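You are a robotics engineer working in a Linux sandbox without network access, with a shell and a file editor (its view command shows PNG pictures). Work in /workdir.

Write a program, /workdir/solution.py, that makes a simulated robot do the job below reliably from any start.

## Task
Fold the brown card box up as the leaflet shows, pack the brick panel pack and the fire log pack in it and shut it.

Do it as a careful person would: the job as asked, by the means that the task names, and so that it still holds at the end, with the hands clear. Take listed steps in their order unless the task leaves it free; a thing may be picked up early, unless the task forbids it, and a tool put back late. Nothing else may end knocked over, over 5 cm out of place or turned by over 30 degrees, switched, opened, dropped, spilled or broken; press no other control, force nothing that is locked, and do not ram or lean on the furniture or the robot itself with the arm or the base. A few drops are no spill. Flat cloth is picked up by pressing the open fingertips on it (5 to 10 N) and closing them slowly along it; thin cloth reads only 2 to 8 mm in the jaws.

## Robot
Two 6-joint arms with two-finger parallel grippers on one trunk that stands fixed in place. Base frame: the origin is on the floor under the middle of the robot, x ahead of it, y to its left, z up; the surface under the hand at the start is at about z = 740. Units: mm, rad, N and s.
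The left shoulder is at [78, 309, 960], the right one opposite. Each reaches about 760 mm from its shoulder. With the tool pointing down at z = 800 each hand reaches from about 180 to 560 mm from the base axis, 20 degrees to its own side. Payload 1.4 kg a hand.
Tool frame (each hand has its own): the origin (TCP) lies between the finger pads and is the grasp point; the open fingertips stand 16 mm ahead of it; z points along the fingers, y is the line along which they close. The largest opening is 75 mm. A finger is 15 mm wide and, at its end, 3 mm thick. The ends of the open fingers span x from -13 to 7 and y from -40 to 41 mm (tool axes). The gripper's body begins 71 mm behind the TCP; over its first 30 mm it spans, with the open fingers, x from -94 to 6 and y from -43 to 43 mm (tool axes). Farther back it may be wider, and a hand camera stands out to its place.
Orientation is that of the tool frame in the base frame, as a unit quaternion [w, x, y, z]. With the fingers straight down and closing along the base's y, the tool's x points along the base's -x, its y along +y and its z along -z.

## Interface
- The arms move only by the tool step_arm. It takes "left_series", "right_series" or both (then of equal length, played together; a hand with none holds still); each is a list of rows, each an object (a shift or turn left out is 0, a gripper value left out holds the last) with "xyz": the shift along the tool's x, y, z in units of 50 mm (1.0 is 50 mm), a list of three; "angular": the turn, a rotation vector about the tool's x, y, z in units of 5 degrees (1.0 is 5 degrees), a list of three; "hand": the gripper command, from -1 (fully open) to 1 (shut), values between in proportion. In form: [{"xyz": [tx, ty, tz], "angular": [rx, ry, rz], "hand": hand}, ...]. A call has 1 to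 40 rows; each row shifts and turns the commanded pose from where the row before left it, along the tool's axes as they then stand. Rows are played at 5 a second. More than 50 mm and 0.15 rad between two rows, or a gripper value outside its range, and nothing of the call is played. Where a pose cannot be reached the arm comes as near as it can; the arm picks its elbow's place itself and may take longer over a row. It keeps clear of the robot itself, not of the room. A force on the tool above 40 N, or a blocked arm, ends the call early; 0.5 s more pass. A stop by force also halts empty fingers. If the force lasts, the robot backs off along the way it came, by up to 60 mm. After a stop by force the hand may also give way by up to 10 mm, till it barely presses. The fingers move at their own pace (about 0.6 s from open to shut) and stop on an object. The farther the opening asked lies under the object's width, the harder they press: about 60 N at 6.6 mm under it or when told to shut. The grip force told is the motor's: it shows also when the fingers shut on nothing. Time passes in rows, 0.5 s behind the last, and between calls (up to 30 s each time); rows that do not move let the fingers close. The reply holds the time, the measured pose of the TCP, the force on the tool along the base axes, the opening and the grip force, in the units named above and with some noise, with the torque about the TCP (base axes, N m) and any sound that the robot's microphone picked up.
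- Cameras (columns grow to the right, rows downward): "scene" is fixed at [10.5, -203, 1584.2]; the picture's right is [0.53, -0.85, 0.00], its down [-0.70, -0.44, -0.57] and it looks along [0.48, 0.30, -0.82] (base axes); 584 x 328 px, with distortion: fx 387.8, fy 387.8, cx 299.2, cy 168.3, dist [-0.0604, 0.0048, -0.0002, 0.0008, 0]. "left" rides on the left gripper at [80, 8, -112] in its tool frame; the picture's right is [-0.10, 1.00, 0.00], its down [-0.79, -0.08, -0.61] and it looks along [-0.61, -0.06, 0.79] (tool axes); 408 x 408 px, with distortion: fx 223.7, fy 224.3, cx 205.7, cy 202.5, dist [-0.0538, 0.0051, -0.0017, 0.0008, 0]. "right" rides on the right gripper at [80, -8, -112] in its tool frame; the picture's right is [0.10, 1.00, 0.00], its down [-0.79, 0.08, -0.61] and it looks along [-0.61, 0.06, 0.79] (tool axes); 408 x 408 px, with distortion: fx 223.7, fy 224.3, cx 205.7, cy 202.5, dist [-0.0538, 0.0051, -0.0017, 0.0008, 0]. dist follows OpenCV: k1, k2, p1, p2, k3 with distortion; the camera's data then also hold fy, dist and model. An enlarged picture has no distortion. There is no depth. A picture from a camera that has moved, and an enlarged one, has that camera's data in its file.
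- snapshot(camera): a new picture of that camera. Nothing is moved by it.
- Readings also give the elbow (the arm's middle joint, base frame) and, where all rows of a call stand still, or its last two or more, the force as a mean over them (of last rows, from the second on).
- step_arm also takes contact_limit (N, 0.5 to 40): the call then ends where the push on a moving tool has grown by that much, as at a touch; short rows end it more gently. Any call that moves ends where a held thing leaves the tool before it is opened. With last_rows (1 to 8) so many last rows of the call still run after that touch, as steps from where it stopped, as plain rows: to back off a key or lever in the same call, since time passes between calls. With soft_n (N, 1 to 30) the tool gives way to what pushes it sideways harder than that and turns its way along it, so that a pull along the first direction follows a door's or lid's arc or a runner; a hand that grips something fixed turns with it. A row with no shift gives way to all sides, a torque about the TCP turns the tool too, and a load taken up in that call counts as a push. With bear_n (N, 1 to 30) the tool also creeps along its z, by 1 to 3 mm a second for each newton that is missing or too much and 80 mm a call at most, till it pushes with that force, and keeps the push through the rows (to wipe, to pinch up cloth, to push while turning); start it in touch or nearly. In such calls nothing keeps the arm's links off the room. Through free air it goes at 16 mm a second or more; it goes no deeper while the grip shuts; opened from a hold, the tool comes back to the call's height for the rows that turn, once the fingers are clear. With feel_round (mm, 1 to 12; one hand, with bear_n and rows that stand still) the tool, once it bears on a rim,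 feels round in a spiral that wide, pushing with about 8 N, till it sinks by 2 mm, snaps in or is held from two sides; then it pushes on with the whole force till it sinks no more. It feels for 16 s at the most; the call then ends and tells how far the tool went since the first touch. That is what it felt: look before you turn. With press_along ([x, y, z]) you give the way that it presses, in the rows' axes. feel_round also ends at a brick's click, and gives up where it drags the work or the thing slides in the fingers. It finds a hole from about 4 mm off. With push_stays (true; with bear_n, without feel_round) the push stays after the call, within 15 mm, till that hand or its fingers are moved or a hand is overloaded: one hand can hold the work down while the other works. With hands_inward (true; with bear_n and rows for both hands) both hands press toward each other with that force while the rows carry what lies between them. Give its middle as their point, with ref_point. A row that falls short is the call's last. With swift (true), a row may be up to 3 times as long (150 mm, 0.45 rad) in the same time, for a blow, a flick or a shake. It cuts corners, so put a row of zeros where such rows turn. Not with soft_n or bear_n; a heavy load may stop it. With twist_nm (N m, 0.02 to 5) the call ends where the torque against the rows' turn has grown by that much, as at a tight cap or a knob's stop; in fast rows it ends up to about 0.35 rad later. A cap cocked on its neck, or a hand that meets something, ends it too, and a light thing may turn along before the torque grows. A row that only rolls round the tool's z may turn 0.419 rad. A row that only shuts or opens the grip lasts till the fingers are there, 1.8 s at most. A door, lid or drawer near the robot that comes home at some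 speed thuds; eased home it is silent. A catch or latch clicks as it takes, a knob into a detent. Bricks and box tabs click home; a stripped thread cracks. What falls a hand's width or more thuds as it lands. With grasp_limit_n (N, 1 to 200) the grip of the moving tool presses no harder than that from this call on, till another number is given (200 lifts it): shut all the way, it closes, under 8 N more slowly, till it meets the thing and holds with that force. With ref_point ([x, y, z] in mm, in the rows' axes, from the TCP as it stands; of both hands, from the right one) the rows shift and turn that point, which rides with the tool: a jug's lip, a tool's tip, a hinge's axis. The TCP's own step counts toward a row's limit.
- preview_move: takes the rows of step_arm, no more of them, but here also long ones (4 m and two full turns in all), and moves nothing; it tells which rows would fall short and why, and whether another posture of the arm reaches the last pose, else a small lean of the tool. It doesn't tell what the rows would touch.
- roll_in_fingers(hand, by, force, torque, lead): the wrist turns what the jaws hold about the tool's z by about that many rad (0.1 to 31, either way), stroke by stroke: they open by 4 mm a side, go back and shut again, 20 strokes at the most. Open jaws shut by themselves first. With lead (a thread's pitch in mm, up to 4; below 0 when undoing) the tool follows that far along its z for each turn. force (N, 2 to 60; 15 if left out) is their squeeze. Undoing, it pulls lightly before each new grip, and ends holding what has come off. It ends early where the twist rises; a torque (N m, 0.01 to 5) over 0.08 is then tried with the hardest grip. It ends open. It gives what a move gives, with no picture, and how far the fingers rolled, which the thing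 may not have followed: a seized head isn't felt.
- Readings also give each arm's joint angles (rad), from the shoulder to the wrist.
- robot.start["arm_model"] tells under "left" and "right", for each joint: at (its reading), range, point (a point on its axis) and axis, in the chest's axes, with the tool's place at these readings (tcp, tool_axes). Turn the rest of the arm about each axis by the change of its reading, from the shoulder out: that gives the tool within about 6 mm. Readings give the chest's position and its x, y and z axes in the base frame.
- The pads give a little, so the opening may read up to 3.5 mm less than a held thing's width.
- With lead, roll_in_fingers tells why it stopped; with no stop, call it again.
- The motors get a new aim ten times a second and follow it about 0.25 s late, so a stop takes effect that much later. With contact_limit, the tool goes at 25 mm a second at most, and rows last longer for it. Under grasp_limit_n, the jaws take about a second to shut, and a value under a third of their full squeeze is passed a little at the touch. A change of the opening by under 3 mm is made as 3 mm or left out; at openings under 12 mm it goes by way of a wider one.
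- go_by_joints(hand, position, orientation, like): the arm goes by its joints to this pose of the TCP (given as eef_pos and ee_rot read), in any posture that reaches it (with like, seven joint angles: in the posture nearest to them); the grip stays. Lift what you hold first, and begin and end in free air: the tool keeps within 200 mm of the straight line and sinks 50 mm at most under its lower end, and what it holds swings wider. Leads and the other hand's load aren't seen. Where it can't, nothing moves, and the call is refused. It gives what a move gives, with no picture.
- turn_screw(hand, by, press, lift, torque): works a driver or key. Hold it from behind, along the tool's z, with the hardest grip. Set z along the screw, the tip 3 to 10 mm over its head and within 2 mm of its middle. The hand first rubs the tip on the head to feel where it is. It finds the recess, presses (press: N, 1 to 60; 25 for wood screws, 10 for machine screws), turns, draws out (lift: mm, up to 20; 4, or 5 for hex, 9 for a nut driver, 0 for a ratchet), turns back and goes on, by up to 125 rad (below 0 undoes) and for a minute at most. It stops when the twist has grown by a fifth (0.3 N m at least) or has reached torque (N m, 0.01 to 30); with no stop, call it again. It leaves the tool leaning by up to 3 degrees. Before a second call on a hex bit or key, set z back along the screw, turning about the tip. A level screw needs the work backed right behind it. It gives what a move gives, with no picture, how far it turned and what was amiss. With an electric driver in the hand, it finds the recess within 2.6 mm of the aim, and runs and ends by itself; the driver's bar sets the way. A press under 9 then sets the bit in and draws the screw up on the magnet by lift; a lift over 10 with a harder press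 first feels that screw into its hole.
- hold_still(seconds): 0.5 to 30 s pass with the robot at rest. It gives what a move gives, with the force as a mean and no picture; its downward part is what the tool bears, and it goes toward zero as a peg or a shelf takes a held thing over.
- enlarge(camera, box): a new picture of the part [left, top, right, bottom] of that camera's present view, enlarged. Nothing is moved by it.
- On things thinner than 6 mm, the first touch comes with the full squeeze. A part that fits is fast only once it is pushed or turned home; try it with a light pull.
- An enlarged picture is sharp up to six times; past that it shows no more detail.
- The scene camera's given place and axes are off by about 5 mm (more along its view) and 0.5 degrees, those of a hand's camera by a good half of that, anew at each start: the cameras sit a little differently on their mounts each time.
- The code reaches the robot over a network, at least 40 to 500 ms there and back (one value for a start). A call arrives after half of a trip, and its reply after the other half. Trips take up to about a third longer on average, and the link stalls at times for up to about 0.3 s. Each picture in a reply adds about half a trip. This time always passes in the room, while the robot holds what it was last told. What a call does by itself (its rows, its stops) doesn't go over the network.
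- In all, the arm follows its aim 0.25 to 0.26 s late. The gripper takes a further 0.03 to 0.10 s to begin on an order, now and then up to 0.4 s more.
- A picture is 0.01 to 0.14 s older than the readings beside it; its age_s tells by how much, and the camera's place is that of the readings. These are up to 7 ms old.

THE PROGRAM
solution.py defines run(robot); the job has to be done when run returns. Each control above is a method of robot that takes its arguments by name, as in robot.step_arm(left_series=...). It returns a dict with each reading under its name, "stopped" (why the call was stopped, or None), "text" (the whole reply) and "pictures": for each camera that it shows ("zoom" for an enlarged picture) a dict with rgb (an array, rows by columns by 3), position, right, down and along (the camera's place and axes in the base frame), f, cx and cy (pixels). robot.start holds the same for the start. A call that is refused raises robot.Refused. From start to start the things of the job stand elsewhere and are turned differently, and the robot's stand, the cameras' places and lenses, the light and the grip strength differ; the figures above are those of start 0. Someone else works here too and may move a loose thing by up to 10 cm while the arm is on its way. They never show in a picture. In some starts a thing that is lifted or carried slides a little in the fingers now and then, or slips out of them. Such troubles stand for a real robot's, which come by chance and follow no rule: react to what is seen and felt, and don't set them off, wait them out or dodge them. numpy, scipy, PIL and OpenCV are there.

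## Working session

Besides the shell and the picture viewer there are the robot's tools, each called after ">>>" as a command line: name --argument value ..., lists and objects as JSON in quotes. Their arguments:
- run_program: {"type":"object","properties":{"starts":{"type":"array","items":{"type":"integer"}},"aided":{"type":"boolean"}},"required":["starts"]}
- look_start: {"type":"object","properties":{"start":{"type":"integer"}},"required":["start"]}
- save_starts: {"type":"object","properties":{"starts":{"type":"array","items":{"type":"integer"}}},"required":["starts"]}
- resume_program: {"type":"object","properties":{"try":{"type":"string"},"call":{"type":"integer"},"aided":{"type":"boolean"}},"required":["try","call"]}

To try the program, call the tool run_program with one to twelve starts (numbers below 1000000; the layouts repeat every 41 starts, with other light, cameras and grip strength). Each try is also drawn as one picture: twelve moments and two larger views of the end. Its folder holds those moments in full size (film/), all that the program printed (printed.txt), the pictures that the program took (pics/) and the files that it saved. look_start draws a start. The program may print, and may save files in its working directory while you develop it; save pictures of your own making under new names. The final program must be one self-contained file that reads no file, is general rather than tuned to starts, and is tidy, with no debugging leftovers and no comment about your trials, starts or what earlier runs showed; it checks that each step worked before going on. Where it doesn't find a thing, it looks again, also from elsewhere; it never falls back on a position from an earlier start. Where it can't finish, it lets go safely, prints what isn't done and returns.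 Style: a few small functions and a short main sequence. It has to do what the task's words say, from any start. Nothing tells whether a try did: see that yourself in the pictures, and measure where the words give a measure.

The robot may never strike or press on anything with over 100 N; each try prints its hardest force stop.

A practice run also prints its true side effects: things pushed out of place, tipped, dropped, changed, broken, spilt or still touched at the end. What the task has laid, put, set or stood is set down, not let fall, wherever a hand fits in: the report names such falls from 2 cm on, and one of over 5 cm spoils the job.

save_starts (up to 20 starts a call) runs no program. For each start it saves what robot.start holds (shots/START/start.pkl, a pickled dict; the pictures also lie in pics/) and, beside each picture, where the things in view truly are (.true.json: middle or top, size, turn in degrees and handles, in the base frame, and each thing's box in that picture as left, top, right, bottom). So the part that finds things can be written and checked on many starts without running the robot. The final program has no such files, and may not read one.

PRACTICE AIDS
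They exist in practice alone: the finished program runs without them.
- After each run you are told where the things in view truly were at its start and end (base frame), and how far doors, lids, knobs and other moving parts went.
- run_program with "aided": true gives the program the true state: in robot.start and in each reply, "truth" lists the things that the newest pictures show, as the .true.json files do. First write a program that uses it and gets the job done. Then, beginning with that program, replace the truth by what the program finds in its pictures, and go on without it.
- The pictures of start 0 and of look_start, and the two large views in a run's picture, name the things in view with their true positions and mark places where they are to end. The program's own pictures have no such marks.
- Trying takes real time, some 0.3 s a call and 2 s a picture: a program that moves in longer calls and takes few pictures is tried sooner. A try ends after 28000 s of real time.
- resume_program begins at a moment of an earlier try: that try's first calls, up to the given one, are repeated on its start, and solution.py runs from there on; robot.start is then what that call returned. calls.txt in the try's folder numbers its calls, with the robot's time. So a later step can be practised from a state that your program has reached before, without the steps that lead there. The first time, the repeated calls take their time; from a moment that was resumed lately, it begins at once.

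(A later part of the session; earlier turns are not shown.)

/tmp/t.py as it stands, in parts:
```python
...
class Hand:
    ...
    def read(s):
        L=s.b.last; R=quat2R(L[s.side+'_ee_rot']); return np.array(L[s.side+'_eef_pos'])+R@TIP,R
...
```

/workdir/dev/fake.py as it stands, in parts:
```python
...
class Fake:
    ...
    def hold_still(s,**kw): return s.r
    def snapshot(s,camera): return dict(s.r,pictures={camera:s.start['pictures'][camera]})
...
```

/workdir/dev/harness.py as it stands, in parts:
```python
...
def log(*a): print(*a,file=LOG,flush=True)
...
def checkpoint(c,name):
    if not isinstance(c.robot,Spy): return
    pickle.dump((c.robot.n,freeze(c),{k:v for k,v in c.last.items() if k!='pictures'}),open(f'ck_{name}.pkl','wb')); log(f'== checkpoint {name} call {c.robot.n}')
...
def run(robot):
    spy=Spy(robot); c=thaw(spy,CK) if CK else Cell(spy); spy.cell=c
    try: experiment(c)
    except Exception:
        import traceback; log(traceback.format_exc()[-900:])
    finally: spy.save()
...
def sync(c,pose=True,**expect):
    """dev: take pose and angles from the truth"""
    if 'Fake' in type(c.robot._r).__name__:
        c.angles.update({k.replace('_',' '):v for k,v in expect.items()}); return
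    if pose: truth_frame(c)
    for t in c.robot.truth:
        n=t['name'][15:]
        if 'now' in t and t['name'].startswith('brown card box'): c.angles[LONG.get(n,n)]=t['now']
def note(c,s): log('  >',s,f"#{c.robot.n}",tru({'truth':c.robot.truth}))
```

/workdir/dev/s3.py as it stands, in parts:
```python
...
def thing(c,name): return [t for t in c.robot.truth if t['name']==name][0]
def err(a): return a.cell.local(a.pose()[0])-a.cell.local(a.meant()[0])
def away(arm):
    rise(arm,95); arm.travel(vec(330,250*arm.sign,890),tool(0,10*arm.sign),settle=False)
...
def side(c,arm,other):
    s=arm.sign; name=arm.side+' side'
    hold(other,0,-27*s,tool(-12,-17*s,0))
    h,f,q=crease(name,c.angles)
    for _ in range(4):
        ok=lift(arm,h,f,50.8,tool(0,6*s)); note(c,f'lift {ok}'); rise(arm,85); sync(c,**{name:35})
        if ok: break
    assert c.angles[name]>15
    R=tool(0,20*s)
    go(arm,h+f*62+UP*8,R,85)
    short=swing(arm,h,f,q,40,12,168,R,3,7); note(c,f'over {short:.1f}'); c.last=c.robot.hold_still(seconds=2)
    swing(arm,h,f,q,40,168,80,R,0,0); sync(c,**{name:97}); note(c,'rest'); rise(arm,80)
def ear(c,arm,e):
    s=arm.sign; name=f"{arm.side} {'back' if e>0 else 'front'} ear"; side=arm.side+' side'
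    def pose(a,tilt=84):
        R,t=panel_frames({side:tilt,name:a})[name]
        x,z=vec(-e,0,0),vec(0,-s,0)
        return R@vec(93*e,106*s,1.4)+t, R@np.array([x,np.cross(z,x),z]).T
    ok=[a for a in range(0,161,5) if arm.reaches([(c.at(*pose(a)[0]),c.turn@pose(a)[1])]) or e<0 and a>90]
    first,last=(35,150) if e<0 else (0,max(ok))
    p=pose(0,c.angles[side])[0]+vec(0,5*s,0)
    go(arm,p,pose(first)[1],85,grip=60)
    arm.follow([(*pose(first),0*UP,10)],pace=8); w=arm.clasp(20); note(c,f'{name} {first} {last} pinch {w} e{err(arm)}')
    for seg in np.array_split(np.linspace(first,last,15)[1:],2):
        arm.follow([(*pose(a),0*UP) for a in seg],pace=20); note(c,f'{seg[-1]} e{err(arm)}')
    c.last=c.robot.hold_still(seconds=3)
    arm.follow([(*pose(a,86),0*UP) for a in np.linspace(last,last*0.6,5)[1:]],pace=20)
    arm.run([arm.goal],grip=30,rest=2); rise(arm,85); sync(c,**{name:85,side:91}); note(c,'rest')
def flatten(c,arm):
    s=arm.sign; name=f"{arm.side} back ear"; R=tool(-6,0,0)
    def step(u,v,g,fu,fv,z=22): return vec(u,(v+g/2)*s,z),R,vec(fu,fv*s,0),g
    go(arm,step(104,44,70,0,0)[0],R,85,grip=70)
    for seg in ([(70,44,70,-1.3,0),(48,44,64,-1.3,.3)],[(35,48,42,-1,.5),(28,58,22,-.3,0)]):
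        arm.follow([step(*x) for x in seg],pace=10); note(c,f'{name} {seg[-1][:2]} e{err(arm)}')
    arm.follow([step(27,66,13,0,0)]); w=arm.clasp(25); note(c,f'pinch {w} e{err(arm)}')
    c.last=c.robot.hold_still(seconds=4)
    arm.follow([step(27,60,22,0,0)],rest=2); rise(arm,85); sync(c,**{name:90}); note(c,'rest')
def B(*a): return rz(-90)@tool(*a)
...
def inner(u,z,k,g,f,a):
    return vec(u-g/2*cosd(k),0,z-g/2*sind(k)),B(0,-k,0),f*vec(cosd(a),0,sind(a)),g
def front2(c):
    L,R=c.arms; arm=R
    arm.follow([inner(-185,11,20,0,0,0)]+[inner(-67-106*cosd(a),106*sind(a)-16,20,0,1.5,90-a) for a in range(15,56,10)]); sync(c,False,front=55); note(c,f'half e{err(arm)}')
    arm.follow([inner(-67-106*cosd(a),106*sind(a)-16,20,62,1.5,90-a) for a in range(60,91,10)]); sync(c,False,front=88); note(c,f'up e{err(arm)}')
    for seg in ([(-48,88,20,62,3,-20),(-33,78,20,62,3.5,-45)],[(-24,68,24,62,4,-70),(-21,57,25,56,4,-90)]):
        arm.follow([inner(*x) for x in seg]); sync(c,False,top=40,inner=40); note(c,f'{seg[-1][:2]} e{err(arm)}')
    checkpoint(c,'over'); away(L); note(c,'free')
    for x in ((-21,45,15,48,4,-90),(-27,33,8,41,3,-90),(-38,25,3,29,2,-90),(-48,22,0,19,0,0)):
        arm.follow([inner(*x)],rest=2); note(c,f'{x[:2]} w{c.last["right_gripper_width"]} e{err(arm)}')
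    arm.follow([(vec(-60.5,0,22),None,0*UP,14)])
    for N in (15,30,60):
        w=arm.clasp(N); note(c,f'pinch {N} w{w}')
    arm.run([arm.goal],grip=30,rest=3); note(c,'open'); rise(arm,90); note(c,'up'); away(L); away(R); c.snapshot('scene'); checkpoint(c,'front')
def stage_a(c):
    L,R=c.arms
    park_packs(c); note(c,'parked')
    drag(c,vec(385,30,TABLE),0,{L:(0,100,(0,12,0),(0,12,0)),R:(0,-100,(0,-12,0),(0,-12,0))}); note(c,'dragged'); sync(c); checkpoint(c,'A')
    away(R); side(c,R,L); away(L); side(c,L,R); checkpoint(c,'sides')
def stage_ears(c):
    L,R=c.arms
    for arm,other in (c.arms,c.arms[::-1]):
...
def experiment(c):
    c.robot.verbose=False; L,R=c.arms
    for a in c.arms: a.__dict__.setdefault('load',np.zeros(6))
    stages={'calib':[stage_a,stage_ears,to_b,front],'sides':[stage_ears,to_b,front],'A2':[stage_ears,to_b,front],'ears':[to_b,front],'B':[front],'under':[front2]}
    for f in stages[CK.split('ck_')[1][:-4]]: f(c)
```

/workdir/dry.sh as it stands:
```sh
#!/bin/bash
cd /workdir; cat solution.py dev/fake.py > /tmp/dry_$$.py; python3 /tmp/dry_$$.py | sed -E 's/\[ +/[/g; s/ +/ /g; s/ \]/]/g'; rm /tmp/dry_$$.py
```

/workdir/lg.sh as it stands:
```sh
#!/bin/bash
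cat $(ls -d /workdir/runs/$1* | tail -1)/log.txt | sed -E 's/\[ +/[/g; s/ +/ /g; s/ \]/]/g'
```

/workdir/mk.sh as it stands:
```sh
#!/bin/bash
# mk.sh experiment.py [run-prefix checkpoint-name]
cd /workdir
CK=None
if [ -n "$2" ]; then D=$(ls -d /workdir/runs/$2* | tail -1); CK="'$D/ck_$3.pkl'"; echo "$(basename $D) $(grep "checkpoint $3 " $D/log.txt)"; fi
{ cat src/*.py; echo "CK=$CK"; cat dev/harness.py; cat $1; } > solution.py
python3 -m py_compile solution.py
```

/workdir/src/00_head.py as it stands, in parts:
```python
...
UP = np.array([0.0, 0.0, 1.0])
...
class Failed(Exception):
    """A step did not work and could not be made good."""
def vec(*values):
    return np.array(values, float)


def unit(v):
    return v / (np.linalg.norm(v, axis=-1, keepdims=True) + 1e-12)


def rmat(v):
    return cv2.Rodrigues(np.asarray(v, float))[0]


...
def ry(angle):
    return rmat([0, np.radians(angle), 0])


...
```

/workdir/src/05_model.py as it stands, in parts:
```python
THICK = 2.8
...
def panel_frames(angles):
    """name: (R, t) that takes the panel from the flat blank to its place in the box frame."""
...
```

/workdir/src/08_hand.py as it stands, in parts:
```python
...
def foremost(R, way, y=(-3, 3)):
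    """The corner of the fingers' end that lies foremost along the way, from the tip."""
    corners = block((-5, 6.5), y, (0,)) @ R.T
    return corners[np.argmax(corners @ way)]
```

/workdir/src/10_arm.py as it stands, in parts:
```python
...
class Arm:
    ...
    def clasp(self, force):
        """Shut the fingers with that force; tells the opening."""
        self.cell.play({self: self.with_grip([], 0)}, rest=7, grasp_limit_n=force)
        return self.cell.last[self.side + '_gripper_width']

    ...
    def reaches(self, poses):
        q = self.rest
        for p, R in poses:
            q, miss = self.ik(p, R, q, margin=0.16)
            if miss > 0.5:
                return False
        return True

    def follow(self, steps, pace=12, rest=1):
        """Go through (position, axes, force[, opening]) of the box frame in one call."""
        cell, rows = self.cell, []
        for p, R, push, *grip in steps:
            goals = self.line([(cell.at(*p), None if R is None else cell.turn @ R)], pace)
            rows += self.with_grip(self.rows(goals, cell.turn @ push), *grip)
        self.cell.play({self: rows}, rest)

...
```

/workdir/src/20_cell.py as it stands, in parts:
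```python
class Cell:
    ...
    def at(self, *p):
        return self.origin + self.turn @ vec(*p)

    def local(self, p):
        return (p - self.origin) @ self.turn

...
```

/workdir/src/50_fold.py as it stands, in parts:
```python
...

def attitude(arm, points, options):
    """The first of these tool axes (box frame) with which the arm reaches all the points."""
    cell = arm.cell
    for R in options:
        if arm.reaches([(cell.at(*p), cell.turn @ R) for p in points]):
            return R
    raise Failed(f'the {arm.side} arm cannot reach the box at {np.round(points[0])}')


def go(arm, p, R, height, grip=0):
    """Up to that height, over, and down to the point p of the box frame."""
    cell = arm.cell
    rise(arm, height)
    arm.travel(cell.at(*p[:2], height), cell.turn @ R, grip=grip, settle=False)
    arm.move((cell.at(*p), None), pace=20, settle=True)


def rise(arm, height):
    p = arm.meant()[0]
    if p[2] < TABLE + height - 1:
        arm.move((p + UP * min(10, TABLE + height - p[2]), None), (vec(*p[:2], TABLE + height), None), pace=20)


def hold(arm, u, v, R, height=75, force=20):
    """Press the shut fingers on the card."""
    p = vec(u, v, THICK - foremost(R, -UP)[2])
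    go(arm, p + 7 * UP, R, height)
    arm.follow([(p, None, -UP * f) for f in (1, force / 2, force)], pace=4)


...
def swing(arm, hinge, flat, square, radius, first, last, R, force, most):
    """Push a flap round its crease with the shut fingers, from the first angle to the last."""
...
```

>>> resume_program --try "015_start0" --call 57 --aided true

```text
start 0: the program ran to its end; ended at 343 s after 120 calls; force stops 0; side effects: order box front is still touched; picture: runs/030_start0/film.png
truly, at the start (base frame, mm): brown card box middle [400.0, 26.0, 741.0], turned -66.0 degrees; brick panel pack middle [437.0, -188.0, 748.0], turned -82.0 degrees; brown card box inside top [402.0, 27.0, 743.0], turned -66.0 degrees; fire log pack middle [567.0, -209.0, 748.0], turned -74.0 degrees; brass tie rod middle [555.0, -309.0, 836.0], turned 90.0 degrees; brown card box right front ear middle [359.0, -103.0, 741.0], turned to -0.0 degrees (shut 90.0, open 0.0); brown card box right side middle [441.0, -67.0, 741.0], turned to -0.0 degrees (shut 90.0, open 0.0); stair tread middle [532.0, -420.0, 773.0], turned 96.0 degrees; brown card box inner wall middle [265.0, -32.0, 741.0], turned to -0.0 degrees (shut 90.0, open 0.0); brown card box wall top middle [292.0, -21.0, 741.0], turned to -0.0 degrees (shut 90.0, open 0.0); stair tread middle [653.0, -307.0, 773.0], turned 84.0 degrees; brown card box front wall middle [318.0, -10.0, 741.0], turned to -0.0 degrees (shut 90.0, open 0.0); brown card box right back ear middle [523.0, -31.0, 741.0], turned to 0.0 degrees (shut 90.0, open 0.0); brown card box left back ear middle [441.0, 156.0, 741.0], turned to 0.0 degrees (shut 90.0, open 0.0); brown card box left lid wing middle [526.0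, 181.0, 741.0], turned to 0.0 degrees (shut 90.0, open 0.0); brown card box back wall middle [483.0, 62.0, 741.0], turned to -0.0 degrees (shut 90.0, open 0.0)
truly, at the end (base frame, mm): brown card box middle [390.0, 28.0, 742.0], turned -87.0 degrees; brick panel pack middle [343.0, -398.0, 748.0], turned 180.0 degrees; brown card box inside top [392.0, 28.0, 743.0], turned -87.0 degrees; fire log pack middle [567.0, -209.0, 748.0], turned -74.0 degrees; brown card box left front ear middle [300.0, 117.0, 766.0], turned to -33.2 degrees (shut 90.0, open 0.0); brown card box wall top middle [271.0, 21.0, 741.0], turned to 0.5 degrees (shut 90.0, open 0.0); brown card box front wall middle [300.0, 23.0, 741.0], turned to -0.0 degrees (shut 90.0, open 0.0); brown card box inner wall middle [243.0, 20.0, 742.0], turned to 0.0 degrees (shut 90.0, open 0.0); brown card box left side middle [386.0, 106.0, 767.0], turned to 86.3 degrees (shut 90.0, open 0.0); brown card box right front ear middle [305.0, -63.0, 766.0], turned to -13.3 degrees (shut 90.0, open 0.0); brown card box left back ear middle [442.0, 81.0, 769.0], turned to 102.2 degrees (shut 90.0, open 0.0); brown card box right side middle [394.0, -51.0, 767.0], turned to 84.3 degrees (shut 90.0, open 0.0); brown card box back wall middle [480.0, 33.0, 742.0], turned to -0.1 degrees (shut 90.0, open 0.0); brass tie rod middle [555.0, -309.0, 836.0], turned 90.0 degrees; brown card box right back ear middle [483.0, -53.0, 766.0], turned to -13.3 degrees (shut 90.0, open 0.0); brown card box left lid wing middle [562.0, 128.0, 742.0], turned to 0.0 degrees (shut 90.0, open 0.0)
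truly, parts that move: brown card box right front ear turns from 90 (shut) to 0 (open) degrees: -0 at the start, -31 to -0 on the way, -13.3 at the end; brown card box right side turns from 90 (shut) to 0 (open) degrees: -0 at the start, -0 to 147.7 on the way, 84.3 at the end; brown card box inner wall turns from 90 (shut) to 0 (open) degrees: -0 at the start, -0 to -0 on the way, 0 at the end; brown card box wall top turns from 90 (shut) to 0 (open) degrees: -0 at the start, -0 to 0.5 on the way, 0.5 at the end; brown card box front wall turns from 90 (shut) to 0 (open) degrees: -0 at the start, -0.1 to 0.1 on the way, -0 at the end; brown card box right back ear turns from 90 (shut) to 0 (open) degrees: 0 at the start, -30.9 to 0 on the way, -13.3 at the end; brown card box left back ear turns from 90 (shut) to 0 (open) degrees: 0 at the start, -69.6 to 172 on the way, 102.2 at the end; brown card box left lid wing turns from 90 (shut) to 0 (open) degrees: 0 at the start, 0 to 0 on the way, 0 at the end
```

```bash
cd /workdir && ./lg.sh 030
```

```text
 > clasp 47.2 lean 0 #60 box(400,26,741;24) 
 > parked #65 box(400,26,741;24) 
 > dragged #78 box(390,28,742;3) 
== checkpoint A call 78
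 seat [0.7 3.3 1.4] end r 50.0 a 65
 > lift True #96 box(390,29,741;4) RS=61
 > over 11.2 #105 box(390,29,741;4) RB=-24 RF=-24 RS=145
 > rest #107 box(390,29,741;4) RB=-13 RF=-13 RS=84
 seat [-0.3 -2.3 1.3] end r 49.6 a 54
 > lift True #125 box(389,29,741;4) LS=51 RB=-13 RF=-13 RS=84
 > over 10.7 #131 box(389,29,741;4) LB=-29 LF=-29 LS=148 RB=-13 RF=-13 RS=84
 > rest #133 box(389,29,741;4) LB=-33 LF=-33 LS=88 RB=-13 RF=-13 RS=84
== checkpoint sides call 134
 > left back ear 0 145 pinch 2.4 e[-1.4 1.3 0.6] #148 box(389,30,742;4) LF=-33 LS=84 RB=-13 RF=-13 RS=84
 > 72.5 e[0.3 1. 2.1] #149 box(389,30,742;4) LB=72 LF=-33 LS=84 RB=-13 RF=-13 RS=84
 > 145.0 e[-0.4 1. 1.2] #150 box(389,30,742;4) LB=144 LF=-33 LS=84 RB=-13 RF=-13 RS=84
 > rest #154 box(389,30,742;4) LB=83 LF=-33 LS=86 RB=-13 RF=-13 RS=84
 > left back ear (48, 44) e[-5.4 4.9 0.4] #161 box(389,30,742;4) LB=132 LF=-33 LS=84 RB=-13 RF=-13 RS=84
 > left back ear (28, 58) e[0.4 1.1 1.5] #162 box(389,30,742;4) LB=144 LF=-33 LS=82 RB=-13 RF=-13 RS=84
 > pinch 7.3 e[1.7 1.3 1.7] #164 box(389,29,742;4) LB=172 LF=-33 LS=89 RB=-13 RF=-13 RS=84
 > rest #167 box(390,28,742;3) LB=103 LF=-33 LS=86 RB=-13 RF=-13 RS=84
~^^^
 File "solution.py", line 799, in experiment
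 for f in stages[CK.split('ck_')[1][:-4]]: f(c)
 ~^^^
 File "solution.py", line 788, in stage_ears
 s=arm.sign; away(arm); hold(other,-103,-45*s,tool(-17,-25*s,90*s),90,12); ear(c,arm,1); flatten(c,arm); away(other)
 ~~~^^^^^^^^^
 File "solution.py", line 739, in ear
 go(arm,p,pose(first)[1],85,grip=60)
 ~~^^^^^^^^^^^^^^^^^^^^^^^^^^^^^^^^^
 File "solution.py", line 548, in go
 arm.travel(cell.at(*p[:2], height), cell.turn @ R, grip=grip, settle=False)
 ~~~~~~~~~~^^^^^^^^^^^^^^^^^^^^^^^^^^^^^^^^^^^^^^^^^^^^^^^^^^^^^^^^^^^^^^^^^
 File "solution.py", line 320, in travel
 raise Failed(f'the {self.side} arm cannot reach {np.round(p)}')
<run_path>.Failed: the right arm cannot reach [487. -51. 825.]
```

```bash
cd /workdir && python3 - <<'E'
s=open('dev/s3.py').read()
s=s.replace("""swing(arm,h,f,q,40,12,168,R,3,7); note(c,f'over {short:.1f}'); c.last=c.robot.hold_still(seconds=2)
    swing(arm,h,f,q,40,168,80,R,0,0); sync(c,**{name:97})""","""swing(arm,h,f,q,42,12,139,R,3,6); note(c,f'over {short:.1f}'); c.last=c.robot.hold_still(seconds=8)
    swing(arm,h,f,q,42,139,70,R,0,0); sync(c,**{name:82})""")
a=s.index("def ear("); b=s.index("def flatten(")
s=s[:a]+'''def ear(c,arm,e):
    s=arm.sign; name=f"{arm.side} {'back' if e>0 else 'front'} ear"; side=arm.side+' side'
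    def pose(a,tilt=84):
        R,t=panel_frames({side:tilt,name:a})[name]
        x,z=vec(-e,0,0),vec(0,-s,0)
        return R@vec(90*e,106*s,1.4)+t, ry(-8*max(0,1-a/60)*(e>0))@R@np.array([x,np.cross(z,x),z]).T
    ok=[a for a in range(0,161,5) if arm.reaches([(c.at(*pose(a)[0]),c.turn@pose(a)[1])]) or e<0 and a>90]
    first,last=(35,150) if e<0 else (0,max(ok))
    p=pose(0,c.angles[side])[0]+vec(0,5*s,0)
    go(arm,p,pose(first)[1],75,grip=60)
    arm.follow([(*pose(first),0*UP,10)],pace=8); w=arm.clasp(20); note(c,f'{name} {first} {last} pinch {w} e{err(arm)}')
    arm.follow([(*pose(a),0*UP) for a in np.linspace(first,last,15)[1:]],pace=20); note(c,f'{last} e{err(arm)}')
    c.last=c.robot.hold_still(seconds=3)
    arm.follow([(*pose(a,86),0*UP) for a in np.linspace(last,last*0.6,5)[1:]],pace=20)
    arm.run([arm.goal],grip=30,rest=2); rise(arm,85); sync(c,**{name:85}); note(c,'rest')
'''+s[b:]
s=s.replace("""checkpoint(c,'A')
    away(R); side""","""checkpoint(c,'A')
def stage_sides(c):
    L,R=c.arms
    away(R); side""")
s=s.replace("stages={'calib':[stage_a,stage_ears,to_b,front],","stages={'calib':[stage_a,stage_sides,stage_ears,to_b,front],'A':[stage_sides,stage_ears,to_b,front],")
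open('dev/s3.py','w').write(s)
E
./mk.sh dev/s3.py 030 A && ./dry.sh | grep -v '{}'
```

```text
030_start0 == checkpoint A call 78
 seat [-0. -0. -0.] end r 51.2 a 70
 seat [-0. 0. -0.] end r 51.1 a 70
== checkpoint sides call 116
iment
 for f in stages[CK.split('ck_')[1][:-4]]: f(c)
 ~^^^
 File "/tmp/dry_4790.py", line 789, in stage_ears
 s=arm.sign; away(arm); hold(other,-103,-45*s,tool(-17,-25*s,90*s),90,12); ear(c,arm,1); flatten(c,arm); away(other)
 ~~~~~~~^^^^^^^
 File "/tmp/dry_4790.py", line 748, in flatten
 go(arm,step(104,44,70,0,0)[0],R,85,grip=70)
 ~~^^^^^^^^^^^^^^^^^^^^^^^^^^^^^^^^^^^^^^^^^
 File "/tmp/dry_4790.py", line 548, in go
 arm.travel(cell.at(*p[:2], height), cell.turn @ R, grip=grip, settle=False)
 ~~~~~~~~~~^^^^^^^^^^^^^^^^^^^^^^^^^^^^^^^^^^^^^^^^^^^^^^^^^^^^^^^^^^^^^^^^^
 File "/tmp/dry_4790.py", line 320, in travel
 raise Failed(f'the {self.side} arm cannot reach {np.round(p)}')
Failed: the right arm cannot reach [498. -45. 825.]
```

```bash
cd /workdir && sed -i 's/ear(c,arm,1); flatten(c,arm); away(other)/ear(c,arm,1); away(other)/; s/c.last=c.robot.hold_still(seconds=3)/c.last=c.robot.hold_still(seconds=8)/' dev/s3.py && ./mk.sh dev/s3.py 030 A && ./dry.sh | grep -v '{}'
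```

```text
030_start0 == checkpoint A call 78
 seat [-0. -0. -0.] end r 51.2 a 70
 seat [-0. 0. -0.] end r 51.1 a 70
== checkpoint sides call 116
ment(c)
 ~~~~~~~~~~^^^
 File "/tmp/dry_4823.py", line 800, in experiment
 for f in stages[CK.split('ck_')[1][:-4]]: f(c)
 ~^^^
 File "/tmp/dry_4823.py", line 791, in stage_ears
 s=arm.sign; away(arm); hold(other,135,-25*s,tool(-10,-20*s,30*s),90,12); ear(c,arm,-1); away(other)
 ~~~~^^^^^^^^^^^^^^^^^^^^^^^^^^^^^^^^^^^^^^^^^^^^
 File "/tmp/dry_4823.py", line 561, in hold
 go(arm, p + 7 * UP, R, height)
 ~~^^^^^^^^^^^^^^^^^^^^^^^^^^^^
 File "/tmp/dry_4823.py", line 548, in go
 arm.travel(cell.at(*p[:2], height), cell.turn @ R, grip=grip, settle=False)
 ~~~~~~~~~~^^^^^^^^^^^^^^^^^^^^^^^^^^^^^^^^^^^^^^^^^^^^^^^^^^^^^^^^^^^^^^^^^
 File "/tmp/dry_4823.py", line 320, in travel
 raise Failed(f'the {self.side} arm cannot reach {np.round(p)}')
Failed: the right arm cannot reach [526. 10. 830.]
```

```bash
cd /workdir && python3 - <<'E'
s=open('src/50_fold.py').read()
a=s.index("def attitude("); b=s.index("def go(")
s=s[:a]+'''def within_reach(arm, R, *points):
    """These tool axes, leaning toward the arm's foot as far as it takes to reach all the points (box frame)."""
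    cell = arm.cell
    back = unit((cell.local(arm.points[0]) - points[0]) * [1, 1, 0])
    for lean in range(0, 45, 3):
        leaning = rmat(np.cross(UP, back) * np.radians(lean)) @ R
        if arm.reaches([(cell.at(*p), cell.turn @ leaning) for p in points]):
            return leaning
    raise Failed(f'the {arm.side} arm cannot reach the box at {np.round(points[0])}')


'''+s[b:]
s=s.replace("""    p = vec(u, v, THICK - foremost(R, -UP)[2])
    go(""","""    R = within_reach(arm, R, vec(u, v, 0), vec(u, v, height))
    p = vec(u, v, THICK - foremost(R, -UP)[2])
    go(""")
open('src/50_fold.py','w').write(s)
E
./mk.sh dev/s3.py 030 A && ./dry.sh | grep -v '{}'
```

```text
030_start0 == checkpoint A call 78
 seat [-0. -0. -0.] end r 51.2 a 70
 seat [-0. 0. -0.] end r 51.1 a 70
== checkpoint sides call 116
== checkpoint ears call 191
== checkpoint B call 198
 > hold {'left-right back ear': 8}
 seat [0. -0.1 0.2] end r 106.1 a 60
 > lift True {'left-right back ear': 8}
 > rest {'left-right back ear': 8}
== checkpoint under call 217
 > half e[-0.7 -0.5 -0.1] {'left-right back ear': 8}
 > up e[-0.7 -0.1 0.3] {'left-right back ear': 8}
 > (-33, 78) e[-0.7 -0.1 0.3] {'left-right back ear': 8}
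 > (-21, 57) e[-1.3 -0.4 -0.] {'hands': 25, 'left-right back ear': 8}
== checkpoint over call 221
 > free {'hands': 25}
== checkpoint front call 237
```

>>> resume_program --try "030_start0" --call 78 --aided true

```text
start 0: the program ran to its end; ended at 587 s after 193 calls; force stops 0; side effects: none; picture: runs/031_start0/film.png
truly, at the start (base frame, mm): brown card box middle [400.0, 26.0, 741.0], turned -66.0 degrees; brick panel pack middle [437.0, -188.0, 748.0], turned -82.0 degrees; brown card box inside top [402.0, 27.0, 743.0], turned -66.0 degrees; fire log pack middle [567.0, -209.0, 748.0], turned -74.0 degrees; brass tie rod middle [555.0, -309.0, 836.0], turned 90.0 degrees; brown card box right front ear middle [359.0, -103.0, 741.0], turned to -0.0 degrees (shut 90.0, open 0.0); brown card box right side middle [441.0, -67.0, 741.0], turned to -0.0 degrees (shut 90.0, open 0.0); stair tread middle [532.0, -420.0, 773.0], turned 96.0 degrees; brown card box inner wall middle [265.0, -32.0, 741.0], turned to -0.0 degrees (shut 90.0, open 0.0); brown card box wall top middle [292.0, -21.0, 741.0], turned to -0.0 degrees (shut 90.0, open 0.0); stair tread middle [653.0, -307.0, 773.0], turned 84.0 degrees; brown card box front wall middle [318.0, -10.0, 741.0], turned to -0.0 degrees (shut 90.0, open 0.0); brown card box right back ear middle [523.0, -31.0, 741.0], turned to 0.0 degrees (shut 90.0, open 0.0); brown card box left back ear middle [441.0, 156.0, 741.0], turned to 0.0 degrees (shut 90.0, open 0.0); brown card box left lid wing middle [526.0, 181.0, 741.0], turned to 0.0 degrees (shut 90.0, open 0.0); brown card box back wall middle [483.0, 62.0, 741.0], turned to -0.0 degrees (shut 90.0, open 0.0)
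truly, at the end (base frame, mm): brown card box middle [377.0, -85.0, 742.0], turned -2.0 degrees; brick panel pack middle [343.0, -398.0, 748.0], turned 180.0 degrees; brown card box inside top [377.0, -83.0, 743.0], turned -2.0 degrees; fire log pack middle [567.0, -209.0, 748.0], turned -74.0 degrees; brown card box wall top middle [374.0, -180.0, 786.0], turned to 32.3 degrees (shut 90.0, open 0.0); brown card box inner wall middle [375.0, -157.0, 799.0], turned to 70.9 degrees (shut 90.0, open 0.0); brown card box left front ear middle [324.0, -145.0, 771.0], turned to 87.5 degrees (shut 90.0, open 0.0); brown card box front wall middle [374.0, -164.0, 762.0], turned to 52.9 degrees (shut 90.0, open 0.0); brown card box lid flap middle [387.0, 169.0, 742.0], turned to 0.1 degrees (shut 90.0, open 0.0); brown card box left side middle [297.0, -82.0, 767.0], turned to 81.1 degrees (shut 90.0, open 0.0); brown card box left lid wing middle [293.0, 96.0, 742.0], turned to 0.2 degrees (shut 90.0, open 0.0); brown card box lid middle [384.0, 89.0, 742.0], turned to -0.7 degrees (shut 90.0, open 0.0); brown card box right side middle [458.0, -88.0, 767.0], turned to 80.7 degrees (shut 90.0, open 0.0); brown card box left back ear middle [327.0, -19.0, 771.0], turned to 83.1 degrees (shut 90.0, open 0.0); brown card box right lid wing middle [474.0, 89.0, 742.0], turned to 0.1 degrees (shut 90.0, open 0.0); brown card box right back ear middle [432.0, -23.0, 771.0], turned to 84.8 degrees (shut 90.0, open 0.0)
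truly, parts that move: brown card box right front ear turns from 90 (shut) to 0 (open) degrees: -0 at the start, -2.7 to 150.9 on the way, 87.6 at the end; brown card box right side turns from 90 (shut) to 0 (open) degrees: -0 at the start, -0 to 135.8 on the way, 80.7 at the end; brown card box inner wall turns from 90 (shut) to 0 (open) degrees: -0 at the start, -0 to 121.3 on the way, 70.9 at the end; brown card box wall top turns from 90 (shut) to 0 (open) degrees: -0 at the start, -0 to 58.1 on the way, 32.3 at the end; brown card box front wall turns from 90 (shut) to 0 (open) degrees: -0 at the start, -0 to 93.1 on the way, 52.9 at the end; brown card box right back ear turns from 90 (shut) to 0 (open) degrees: 0 at the start, -2.7 to 144 on the way, 84.8 at the end; brown card box left back ear turns from 90 (shut) to 0 (open) degrees: 0 at the start, -4 to 141.3 on the way, 83.1 at the end; brown card box left lid wing turns from 90 (shut) to 0 (open) degrees: 0 at the start, 0 to 0.2 on the way, 0.2 at the end
```

```bash
cd /workdir && ./lg.sh 031
```

```text
 seat [1.6 3.3 1.6] end r 48.9 a 52
 > lift True #94 box(390,29,741;4) RS=48
 > over 1.5 #102 box(390,29,741;4) RS=135
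 > rest #104 box(390,29,741;4) RB=-1 RF=-1 RS=80
 seat [-0.3 -2.3 1.9] end r 49.3 a 52
 > lift True #123 box(389,29,741;4) LS=49 RB=-1 RF=-1 RS=80
 > over 1.4 #127 box(389,29,741;4) LB=-2 LF=-2 LS=136 RB=-1 RF=-1 RS=80
 > rest #129 box(390,29,741;3) LB=-1 LF=-1 LS=80 RB=-1 RF=-1 RS=80
== checkpoint sides call 130
 > left back ear 0 140 pinch 2.4 e[0.8 0.4 1.4] #143 box(389,28,742;4) LB=2 LF=-1 LS=84 RB=-1 RF=-1 RS=80
 > 140 e[-4.9 -1.4 3.2] #144 box(389,28,743;3 tilt1) FW=1 LB=141 LF=-1 LS=87 RB=-1 RF=-1 RS=80
 > rest #148 box(389,28,742;3) LB=84 LF=-1 LS=81 RB=-1 RF=-1 RS=80
 > right back ear 0 145 pinch 2.4 e[-0.2 -1.1 0.6] #165 box(388,27,742;3) LB=84 LF=-1 LS=81 RB=-1 RF=-1 RS=84
 > 145 e[1.5 0.6 3.8] #166 box(388,27,744;3 tilt2) FW=2 LB=84 LF=-1 LS=81 RB=143 RF=-1 RS=87
 > rest #170 box(388,27,742;3) LB=84 LF=-1 LS=81 RB=85 RF=-1 RS=80
 > right front ear 35 150 pinch 2.4 e[1.9 0.7 1.7] #185 box(387,27,742;3) LB=84 RB=85 RF=36 RS=84
 > 150 e[0.9 -0.6 0.3] #186 box(387,27,743;3) BW=-2 LB=84 LID=2 RB=85 RF=150 RS=83
 > rest #190 box(387,27,742;3) LB=84 LS=81 RB=85 RF=90 RS=81
 > left front ear 35 150 pinch 2.4 e[-2.5 -0.8 0.] #204 box(386,28,742;3) LB=84 LF=34 LS=85 RB=85 RF=90
 > 150 e[2.5 -1.1 0.2] #205 box(386,29,742;3 tilt1) LB=84 LF=148 LS=84 RB=85 RF=90
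 > rest #209 box(386,29,742;3) LB=84 LF=89 LS=81 RB=85 RF=90
== checkpoint ears call 213
 > shifted 2.4 #227 box(376,-64,742;89) LB=83 LF=88 LS=81 RB=85 RF=90 RS=81
== checkpoint B call 227
 > hold #235 box(376,-64,741;89) LB=83 LF=88 LS=81 RB=85 RF=90 RS=81
 seat [-0.4 0.8 0.3] end r 104.0 a 60
 > lift True #245 box(376,-63,741;89) FW=50 IW=10 LB=83 LF=88 LS=81 RB=85 RF=90 RS=81 WT=12
 > rest #246 box(376,-63,741;89) FW=20 LB=83 LF=88 LS=81 RB=85 RF=90 RS=81
== checkpoint under call 251
 > half e[2.6 0.6 1.7] #252 box(376,-63,741;89) FW=51 IW=5 LB=83 LF=88 LS=81 RB=85 RF=90 RS=81 WT=6
 > up e[-0.1 0.1 1.5] #253 box(376,-63,741;89) FW=87 IW=6 LB=83 LF=89 LS=81 RB=85 RF=90 RS=81 WT=6
 > (-33, 78) e[-0.4 1. 0.6] #254 box(376,-63,741;89) FW=93 IW=13 LB=83 LF=108 LS=80 RB=85 RF=108 RS=80 WT=36
 > (-21, 57) e[-6.7 2. 4.9] #255 box(376,-63,741;89) FW=93 IW=24 LB=83 LF=107 LS=81 RB=85 RF=107 RS=81 WT=52
== checkpoint over call 255
 > free #257 box(376,-60,741;89) FW=92 IW=26 LB=83 LF=108 LS=82 RB=85 RF=109 RS=82 WT=56
 > (-21, 45) w47.9 e[5. -1.2 9.8] #258 box(377,-53,741;90) FW=92 IW=30 LB=83 LF=109 LS=83 RB=85 RF=109 RS=83 WT=56
 > (-27, 33) w41.3 e[8.3 -0.8 18.] #259 box(378,-55,741;90) FW=92 IW=34 LB=83 LF=108 LS=84 RB=85 RF=109 RS=84 WT=58
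 > (-38, 25) w31.1 e[10.5 -1.1 21.7] #260 box(378,-56,741;90) FW=91 IW=79 LB=83 LF=102 LS=85 RB=85 RF=103 RS=85 WT=29
 > (-48, 22) w18.9 e[8. -0.9 10.8] #261 box(379,-55,742;89) FW=89 IW=98 LB=83 LF=89 LS=86 RB=85 RF=89 RS=86 WT=55
 > pinch 15 w8.8 #263 box(379,-55,743;89 tilt1) BW=-1 FW=90 IW=121 LB=83 LF=90 LS=88 RB=85 RF=90 RS=88 WT=58
 > pinch 30 w8.0 #264 box(380,-56,744;89 tilt2) BW=-1 FW=90 IW=121 LB=83 LF=90 LS=88 RB=85 RF=90 RS=88 WT=58
 > pinch 60 w8.0 #265 box(380,-56,744;89 tilt2) BW=-1 FW=90 IW=121 LB=83 LF=90 LS=88 RB=85 RF=90 RS=88 WT=58
 > open #266 box(379,-60,742;89) FW=87 IW=100 LB=83 LF=89 LS=88 RB=85 RF=89 RS=88 WT=44
 > up #267 box(379,-76,784;89 tilt11) BW=2 FW=84 IW=88 LB=83 LF=89 LS=87 RB=85 RF=89 RS=87 WT=39
== checkpoint front call 271
```

```bash
cd /workdir && python3 - <<'E'
s=open('dev/s3.py').read()
a=s.index("    checkpoint(c,'over'); away(L)"); b=s.index("def stage_a(")
s=s[:a]+'''    checkpoint(c,'over'); front3(c)
def tip(c,arm):
    p,R=arm.pose(); return c.local(p+R[:,1]*np.sign(R[:,1]@c.turn[:,0])*c.last[arm.side+'_gripper_width']/2)[[0,2]]
def front3(c):
    L,R=c.arms; arm=R
    for x in ((-30,54,22,56,7,-110),(-38,50,20,56,8,-110),(-42,44,18,56,8,-110),(-44,37,15,50,8,-110),(-47,30,10,44,6,-110)):
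        arm.follow([inner(*x)],rest=2); note(c,f'{x[:2]} w{c.last["right_gripper_width"]} t{tip(c,arm)}')
    checkpoint(c,'hook'); away(L); note(c,'free')
    for x in ((-50,25,5,30,3,-100),(-52,20,2,19,2,-90)):
        arm.follow([inner(*x)],rest=2); note(c,f'{x[:2]} w{c.last["right_gripper_width"]} t{tip(c,arm)}')
    arm.follow([(vec(-60.5,0,20),B(0,0,0),-3*UP,14)])
    for N in (8,15,30):
        w=arm.clasp(N); note(c,f'pinch {N} w{w} t{tip(c,arm)}'); arm.run([arm.goal],push=-UP*N,rest=3); note(c,f'down t{tip(c,arm)}')
    arm.run([arm.goal],grip=70,rest=3); note(c,'open')
'''+s[b:]
s=s.replace("'under':[front2]}","'under':[front2],'over':[front3]}")
open('dev/s3.py','w').write(s)
E
./mk.sh dev/s3.py 031 over && ./dry.sh | grep -v '{}'
```

```text
031_start0 == checkpoint over call 255
 > (-30, 54) w56.0 t[-28.9 54.1] {'left-right back ear': 7}
 > (-38, 50) w56.0 t[-36.6 50.4] {'left-right back ear': 7}
 > (-42, 44) w56.0 t[-42.4 44.4] {'left-right back ear': 7}
 > (-44, 37) w50.0 t[-44.5 37.3] {'left-right back ear': 7}
 > (-47, 30) w44.0 t[-47.5 30.3] {'left-right back ear': 7}
== checkpoint hook call 260
 > open {'right-inner': 9}
```

>>> resume_program --try "031_start0" --call 255 --aided true

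```text
start 0: the program ran to its end; ended at 588 s after 18 calls; force stops 1, the hardest at 101 N; side effects: order box is still touched; order box front is still touched; order box roll is still touched; order box inner is still touched; picture: runs/032_start0/film.png
truly, at the start (base frame, mm): brown card box middle [400.0, 26.0, 741.0], turned -66.0 degrees; brick panel pack middle [437.0, -188.0, 748.0], turned -82.0 degrees; brown card box inside top [402.0, 27.0, 743.0], turned -66.0 degrees; fire log pack middle [567.0, -209.0, 748.0], turned -74.0 degrees; brass tie rod middle [555.0, -309.0, 836.0], turned 90.0 degrees; brown card box right front ear middle [359.0, -103.0, 741.0], turned to -0.0 degrees (shut 90.0, open 0.0); brown card box right side middle [441.0, -67.0, 741.0], turned to -0.0 degrees (shut 90.0, open 0.0); stair tread middle [532.0, -420.0, 773.0], turned 96.0 degrees; brown card box inner wall middle [265.0, -32.0, 741.0], turned to -0.0 degrees (shut 90.0, open 0.0); brown card box wall top middle [292.0, -21.0, 741.0], turned to -0.0 degrees (shut 90.0, open 0.0); stair tread middle [653.0, -307.0, 773.0], turned 84.0 degrees; brown card box front wall middle [318.0, -10.0, 741.0], turned to -0.0 degrees (shut 90.0, open 0.0); brown card box right back ear middle [523.0, -31.0, 741.0], turned to 0.0 degrees (shut 90.0, open 0.0); brown card box left back ear middle [441.0, 156.0, 741.0], turned to 0.0 degrees (shut 90.0, open 0.0); brown card box left lid wing middle [526.0, 181.0, 741.0], turned to 0.0 degrees (shut 90.0, open 0.0); brown card box back wall middle [483.0, 62.0, 741.0], turned to -0.0 degrees (shut 90.0, open 0.0)
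truly, at the end (base frame, mm): brown card box middle [378.0, -70.0, 742.0], turned -1.0 degrees; brick panel pack middle [343.0, -398.0, 748.0], turned 180.0 degrees; brown card box inside top [379.0, -68.0, 743.0], turned -1.0 degrees; fire log pack middle [567.0, -209.0, 748.0], turned -74.0 degrees; brown card box front wall middle [377.0, -135.0, 767.0], turned to 88.1 degrees (shut 90.0, open 0.0); brown card box inner wall middle [377.0, -118.0, 773.0], turned to 93.0 degrees (shut 90.0, open 0.0); brown card box wall top middle [377.0, -132.0, 794.0], turned to 62.9 degrees (shut 90.0, open 0.0); brown card box left front ear middle [329.0, -129.0, 768.0], turned to 89.4 degrees (shut 90.0, open 0.0); brown card box left side middle [301.0, -68.0, 767.0], turned to 88.1 degrees (shut 90.0, open 0.0); brown card box right side middle [456.0, -72.0, 767.0], turned to 88.1 degrees (shut 90.0, open 0.0); brown card box left back ear middle [331.0, -4.0, 768.0], turned to 82.9 degrees (shut 90.0, open 0.0); brown card box right back ear middle [429.0, -8.0, 768.0], turned to 84.6 degrees (shut 90.0, open 0.0); brown card box back wall middle [381.0, 20.0, 742.0], turned to 0.2 degrees (shut 90.0, open 0.0); brown card box lid flap middle [385.0, 184.0, 742.0], turned to 0.1 degrees (shut 90.0, open 0.0); brown card box left lid wing middle [292.0, 110.0, 742.0], turned to 0.1 degrees (shut 90.0, open 0.0); brown card box lid middle [383.0, 105.0, 742.0], turned to -0.3 degrees (shut 90.0, open 0.0)
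truly, parts that move: brown card box right front ear turns from 90 (shut) to 0 (open) degrees: -0 at the start, -2.7 to 150.9 on the way, 89.6 at the end; brown card box right side turns from 90 (shut) to 0 (open) degrees: -0 at the start, -0 to 135.8 on the way, 88.1 at the end; brown card box inner wall turns from 90 (shut) to 0 (open) degrees: -0 at the start, -0 to 108.6 on the way, 93 at the end; brown card box wall top turns from 90 (shut) to 0 (open) degrees: -0 at the start, -0 to 82.8 on the way, 62.9 at the end; brown card box front wall turns from 90 (shut) to 0 (open) degrees: -0 at the start, -0 to 93.1 on the way, 88.1 at the end; brown card box right back ear turns from 90 (shut) to 0 (open) degrees: 0 at the start, -2.7 to 144 on the way, 84.6 at the end; brown card box left back ear turns from 90 (shut) to 0 (open) degrees: 0 at the start, -4 to 141.3 on the way, 82.9 at the end; brown card box left lid wing turns from 90 (shut) to 0 (open) degrees: 0 at the start, 0 to 0.1 on the way, 0.1 at the end
```

```bash
cd /workdir && ./lg.sh 032 | sed -E 's/ LB=[0-9]+//; s/ RB=[0-9]+//'
```

```text
 > (-30, 54) w55.3 t[-31.6 60.] #256 box(376,-63,741;89) FW=89 IW=26 LF=103 LS=81 RF=104 RS=81 WT=56
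 > (-38, 50) w55.3 t[-32.7 56.5] #257 box(376,-63,741;89) FW=88 IW=33 LF=103 LS=82 RF=103 RS=82 WT=55
 > (-42, 44) w55.3 t[-36. 50.5] #258 box(376,-63,741;89) FW=86 IW=38 LF=101 LS=86 RF=102 RS=86 WT=63
 > (-44, 37) w51.4 t[-42. 37.5] #259 box(376,-63,741;89) FW=83 IW=65 LF=90 LS=90 RF=91 RS=91 WT=65
 > (-47, 30) w44.1 t[-46.3 26.2] #260 box(376,-63,741;89) FW=87 IW=73 LF=89 LS=89 RF=89 RS=89 WT=77
== checkpoint hook call 260
 > free #262 box(375,-77,741;89) FW=87 IW=68 LF=89 LS=89 RF=89 RS=89 WT=77
 > (-50, 25) w29.7 t[-55.9 20.7] #263 box(375,-82,741;89) FW=88 IW=70 LF=89 LS=88 RF=89 RS=88 WT=78
 > (-52, 20) w18.9 t[-56.2 19.2] #264 box(376,-72,741;89) FW=89 IW=82 LF=90 LS=89 RF=90 RS=89 WT=83
#265 575s R[-60.7 -1.5 19.] e[-0.2 -1.5 -1.] w14.0 box(378,-64,742;89) FW=89 IW=102 LF=90 LS=88 RF=90 RS=88 WT=70 stopped in row 2 (right hand): the held thing left the tool; the commanded pose is now the measured one
 > pinch 8 w8.8 t[-57.1 18.3] #267 box(379,-63,742;89) FW=90 IW=107 LF=90 LS=88 RF=90 RS=88 WT=73
 > down t[-57.1 17.5] #268 box(379,-63,742;89) FW=90 IW=107 LF=90 LS=88 RF=90 RS=88 WT=73
 > pinch 15 w8.8 t[-57.1 17.5] #269 box(379,-63,742;89) FW=90 IW=107 LF=90 LS=88 RF=90 RS=88 WT=73
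 > down t[-57. 17.1] #270 box(379,-63,742;89) FW=90 IW=107 LF=90 LS=88 RF=90 RS=88 WT=73
 > pinch 30 w8.8 t[-57. 17.1] #271 box(379,-63,742;89) FW=90 IW=107 LF=90 LS=88 RF=90 RS=88 WT=73
 > down t[-58.8 12.5] #272 box(379,-63,742;89) FW=90 IW=107 LF=90 LS=88 RF=90 RS=88 WT=73
#273 588s R[-77.1 -0.6 2.6] e[-16.6 -0.6 -17.4] w56.3 box(379,-63,741;89) FW=90 IW=109 LF=90 LS=88 RF=90 RS=88 WT=70 stops so far: 1, the hardest at 101 N | stopped in row 2 (right hand): the force on the tool passed its limit at 101 N (the readings are from after the stop); the commanded pose is now the measured one
Traceback (most recent call last):
 File "solution.py", line 687, in run
 try: experiment(c)
 ~~~~~~~~~~^^^
 File "solution.py", line 810, in experiment
 for f in stages[CK.split('ck_')[1][:-4]]: f(c)
 ~^^^
 File "solution.py", line 788, in front3
 arm.run([arm.goal],grip=70,rest=3); note(c,'open')
 ~~~~~~~^^^^^^^^^^^^^^^^^^^^^^^^^^^
 File "solution.py", line 280, in run
 self.cell.play({self: self.with_grip(self.rows(goals, push), grip)}, rest)
 ~~~~~~~~~~~~~~^^^^^^^^^^^^^^^^^^^^^^^^^^^^^^^^^^^^^^^^^^^^^^^^^^^^^^^^^^^^
 File "solution.py", line 380, in play
 raise Failed('a move was stopped: ' + stop)
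<run_path>.Failed: a move was stopped: stopped in row 2 (right hand): the force on the tool passed its limit at 101 N (the readings are from after the stop); the commanded pose is now the measured one
```

```bash
cd /workdir && python3 - <<'E'
s=open('dev/s3.py').read()
a=s.index("    checkpoint(c,'hook'); away(L)"); b=s.index("def stage_a(")
s=s[:a]+'''    checkpoint(c,'hook'); front4(c)
def fine(c,s):
    d={t['name'][15:]:t['now'] for t in c.robot.truth if 'now' in t}
    b=thing(c,'brown card box')
    log(' >',s,b['centre'],[d.get(k) for k in('front wall','wall top','inner wall','left side','left front ear')],c.last['right_gripper_width'],tip(c,c.right))
def front4(c):
    L,R=c.arms; arm=R
    for g in (33,27,22,19,16,13,10):
        arm.follow([(vec(-65.4+g/2,0,22),B(0,0,0),-2*UP,g)],rest=3); fine(c,g)
        if g==33: away(L)
    checkpoint(c,'ten'); c.snapshot('right')
    away(L); Rl=B(0,55,0); p=vec(-57,62,56)
    go(L,p+vec(0,0,8),Rl,90); note(c,'above')
    for f in (1,8,16,24):
        L.follow([(p-2*UP,None,-UP*f)],pace=3,rest=3); fine(c,f'press {f} {c.local(L.pose()[0])}')
    L.follow([(p+UP*8,None,0*UP)]); rise(L,90); away(L); fine(c,'off')
    arm.follow([(c.local(arm.pose()[0]),None,0*UP)]); arm.run([arm.goal],grip=70,rest=3); fine(c,'open')
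'''+s[b:]
s=s.replace("'over':[front3]}","'over':[front3],'hook':[front4]}")
open('dev/s3.py','w').write(s)
E
./mk.sh dev/s3.py 032 hook && ./dry.sh | grep -v None
```

```text
032_start0 == checkpoint hook call 260
 > 33 [376.0, -63.0, 741.0] [87.4, 77.3, 73.2, 89.2, 89.4] 33.0 [-32.8 22.2]
 > 27 [376.0, -63.0, 741.0] [87.4, 77.3, 73.2, 89.2, 89.4] 27.0 [-37.3 21.9]
 > 22 [376.0, -63.0, 741.0] [87.4, 77.3, 73.2, 89.2, 89.4] 22.0 [-42.3 21.9]
 > 19 [376.0, -63.0, 741.0] [87.4, 77.3, 73.2, 89.2, 89.4] 19.0 [-45.3 21.9]
 > 16 [376.0, -63.0, 741.0] [87.4, 77.3, 73.2, 89.2, 89.4] 16.0 [-48.3 21.9]
 > 13 [376.0, -63.0, 741.0] [87.4, 77.3, 73.2, 89.2, 89.4] 13.0 [-51.3 21.9]
 > 10 [376.0, -63.0, 741.0] [87.4, 77.3, 73.2, 89.2, 89.4] 10.0 [-54.3 21.9]
== checkpoint ten call 269
 > above {'hands': 0, 'left-right back ear': 7}
 > press 1 [-56.2 61. 54.1] [376.0, -63.0, 741.0] [87.4, 77.3, 73.2, 89.2, 89.4] 10.0 [-54.3 21.9]
 > press 8 [-56.4 60.8 54.2] [376.0, -63.0, 741.0] [87.4, 77.3, 73.2, 89.2, 89.4] 10.0 [-54.3 21.9]
 > press 16 [-56.4 60.8 54.2] [376.0, -63.0, 741.0] [87.4, 77.3, 73.2, 89.2, 89.4] 10.0 [-54.3 21.9]
 > press 24 [-56.4 60.8 54.2] [376.0, -63.0, 741.0] [87.4, 77.3, 73.2, 89.2, 89.4] 10.0 [-54.3 21.9]
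 > off [376.0, -63.0, 741.0] [87.4, 77.3, 73.2, 89.2, 89.4] 10.0 [-54.3 21.9]
 > open [376.0, -63.0, 741.0] [87.4, 77.3, 73.2, 89.2, 89.4] 70.0 [-25.5 21.8]
```

```bash
cd /workdir && python3 - <<'E'
s=open('dev/s3.py').read()
s=s.replace("""    checkpoint(c,'ten'); c.snapshot('right')
""","""    checkpoint(c,'ten'); c.snapshot('right'); c.snapshot('left')
def front5(c):
    L,R=c.arms; arm=R
""")
s=s.replace("'hook':[front4]}","'hook':[front4],'ten':[front5]}")
open('dev/s3.py','w').write(s)
E
./mk.sh dev/s3.py 032 hook
```

```text
032_start0 == checkpoint hook call 260
```

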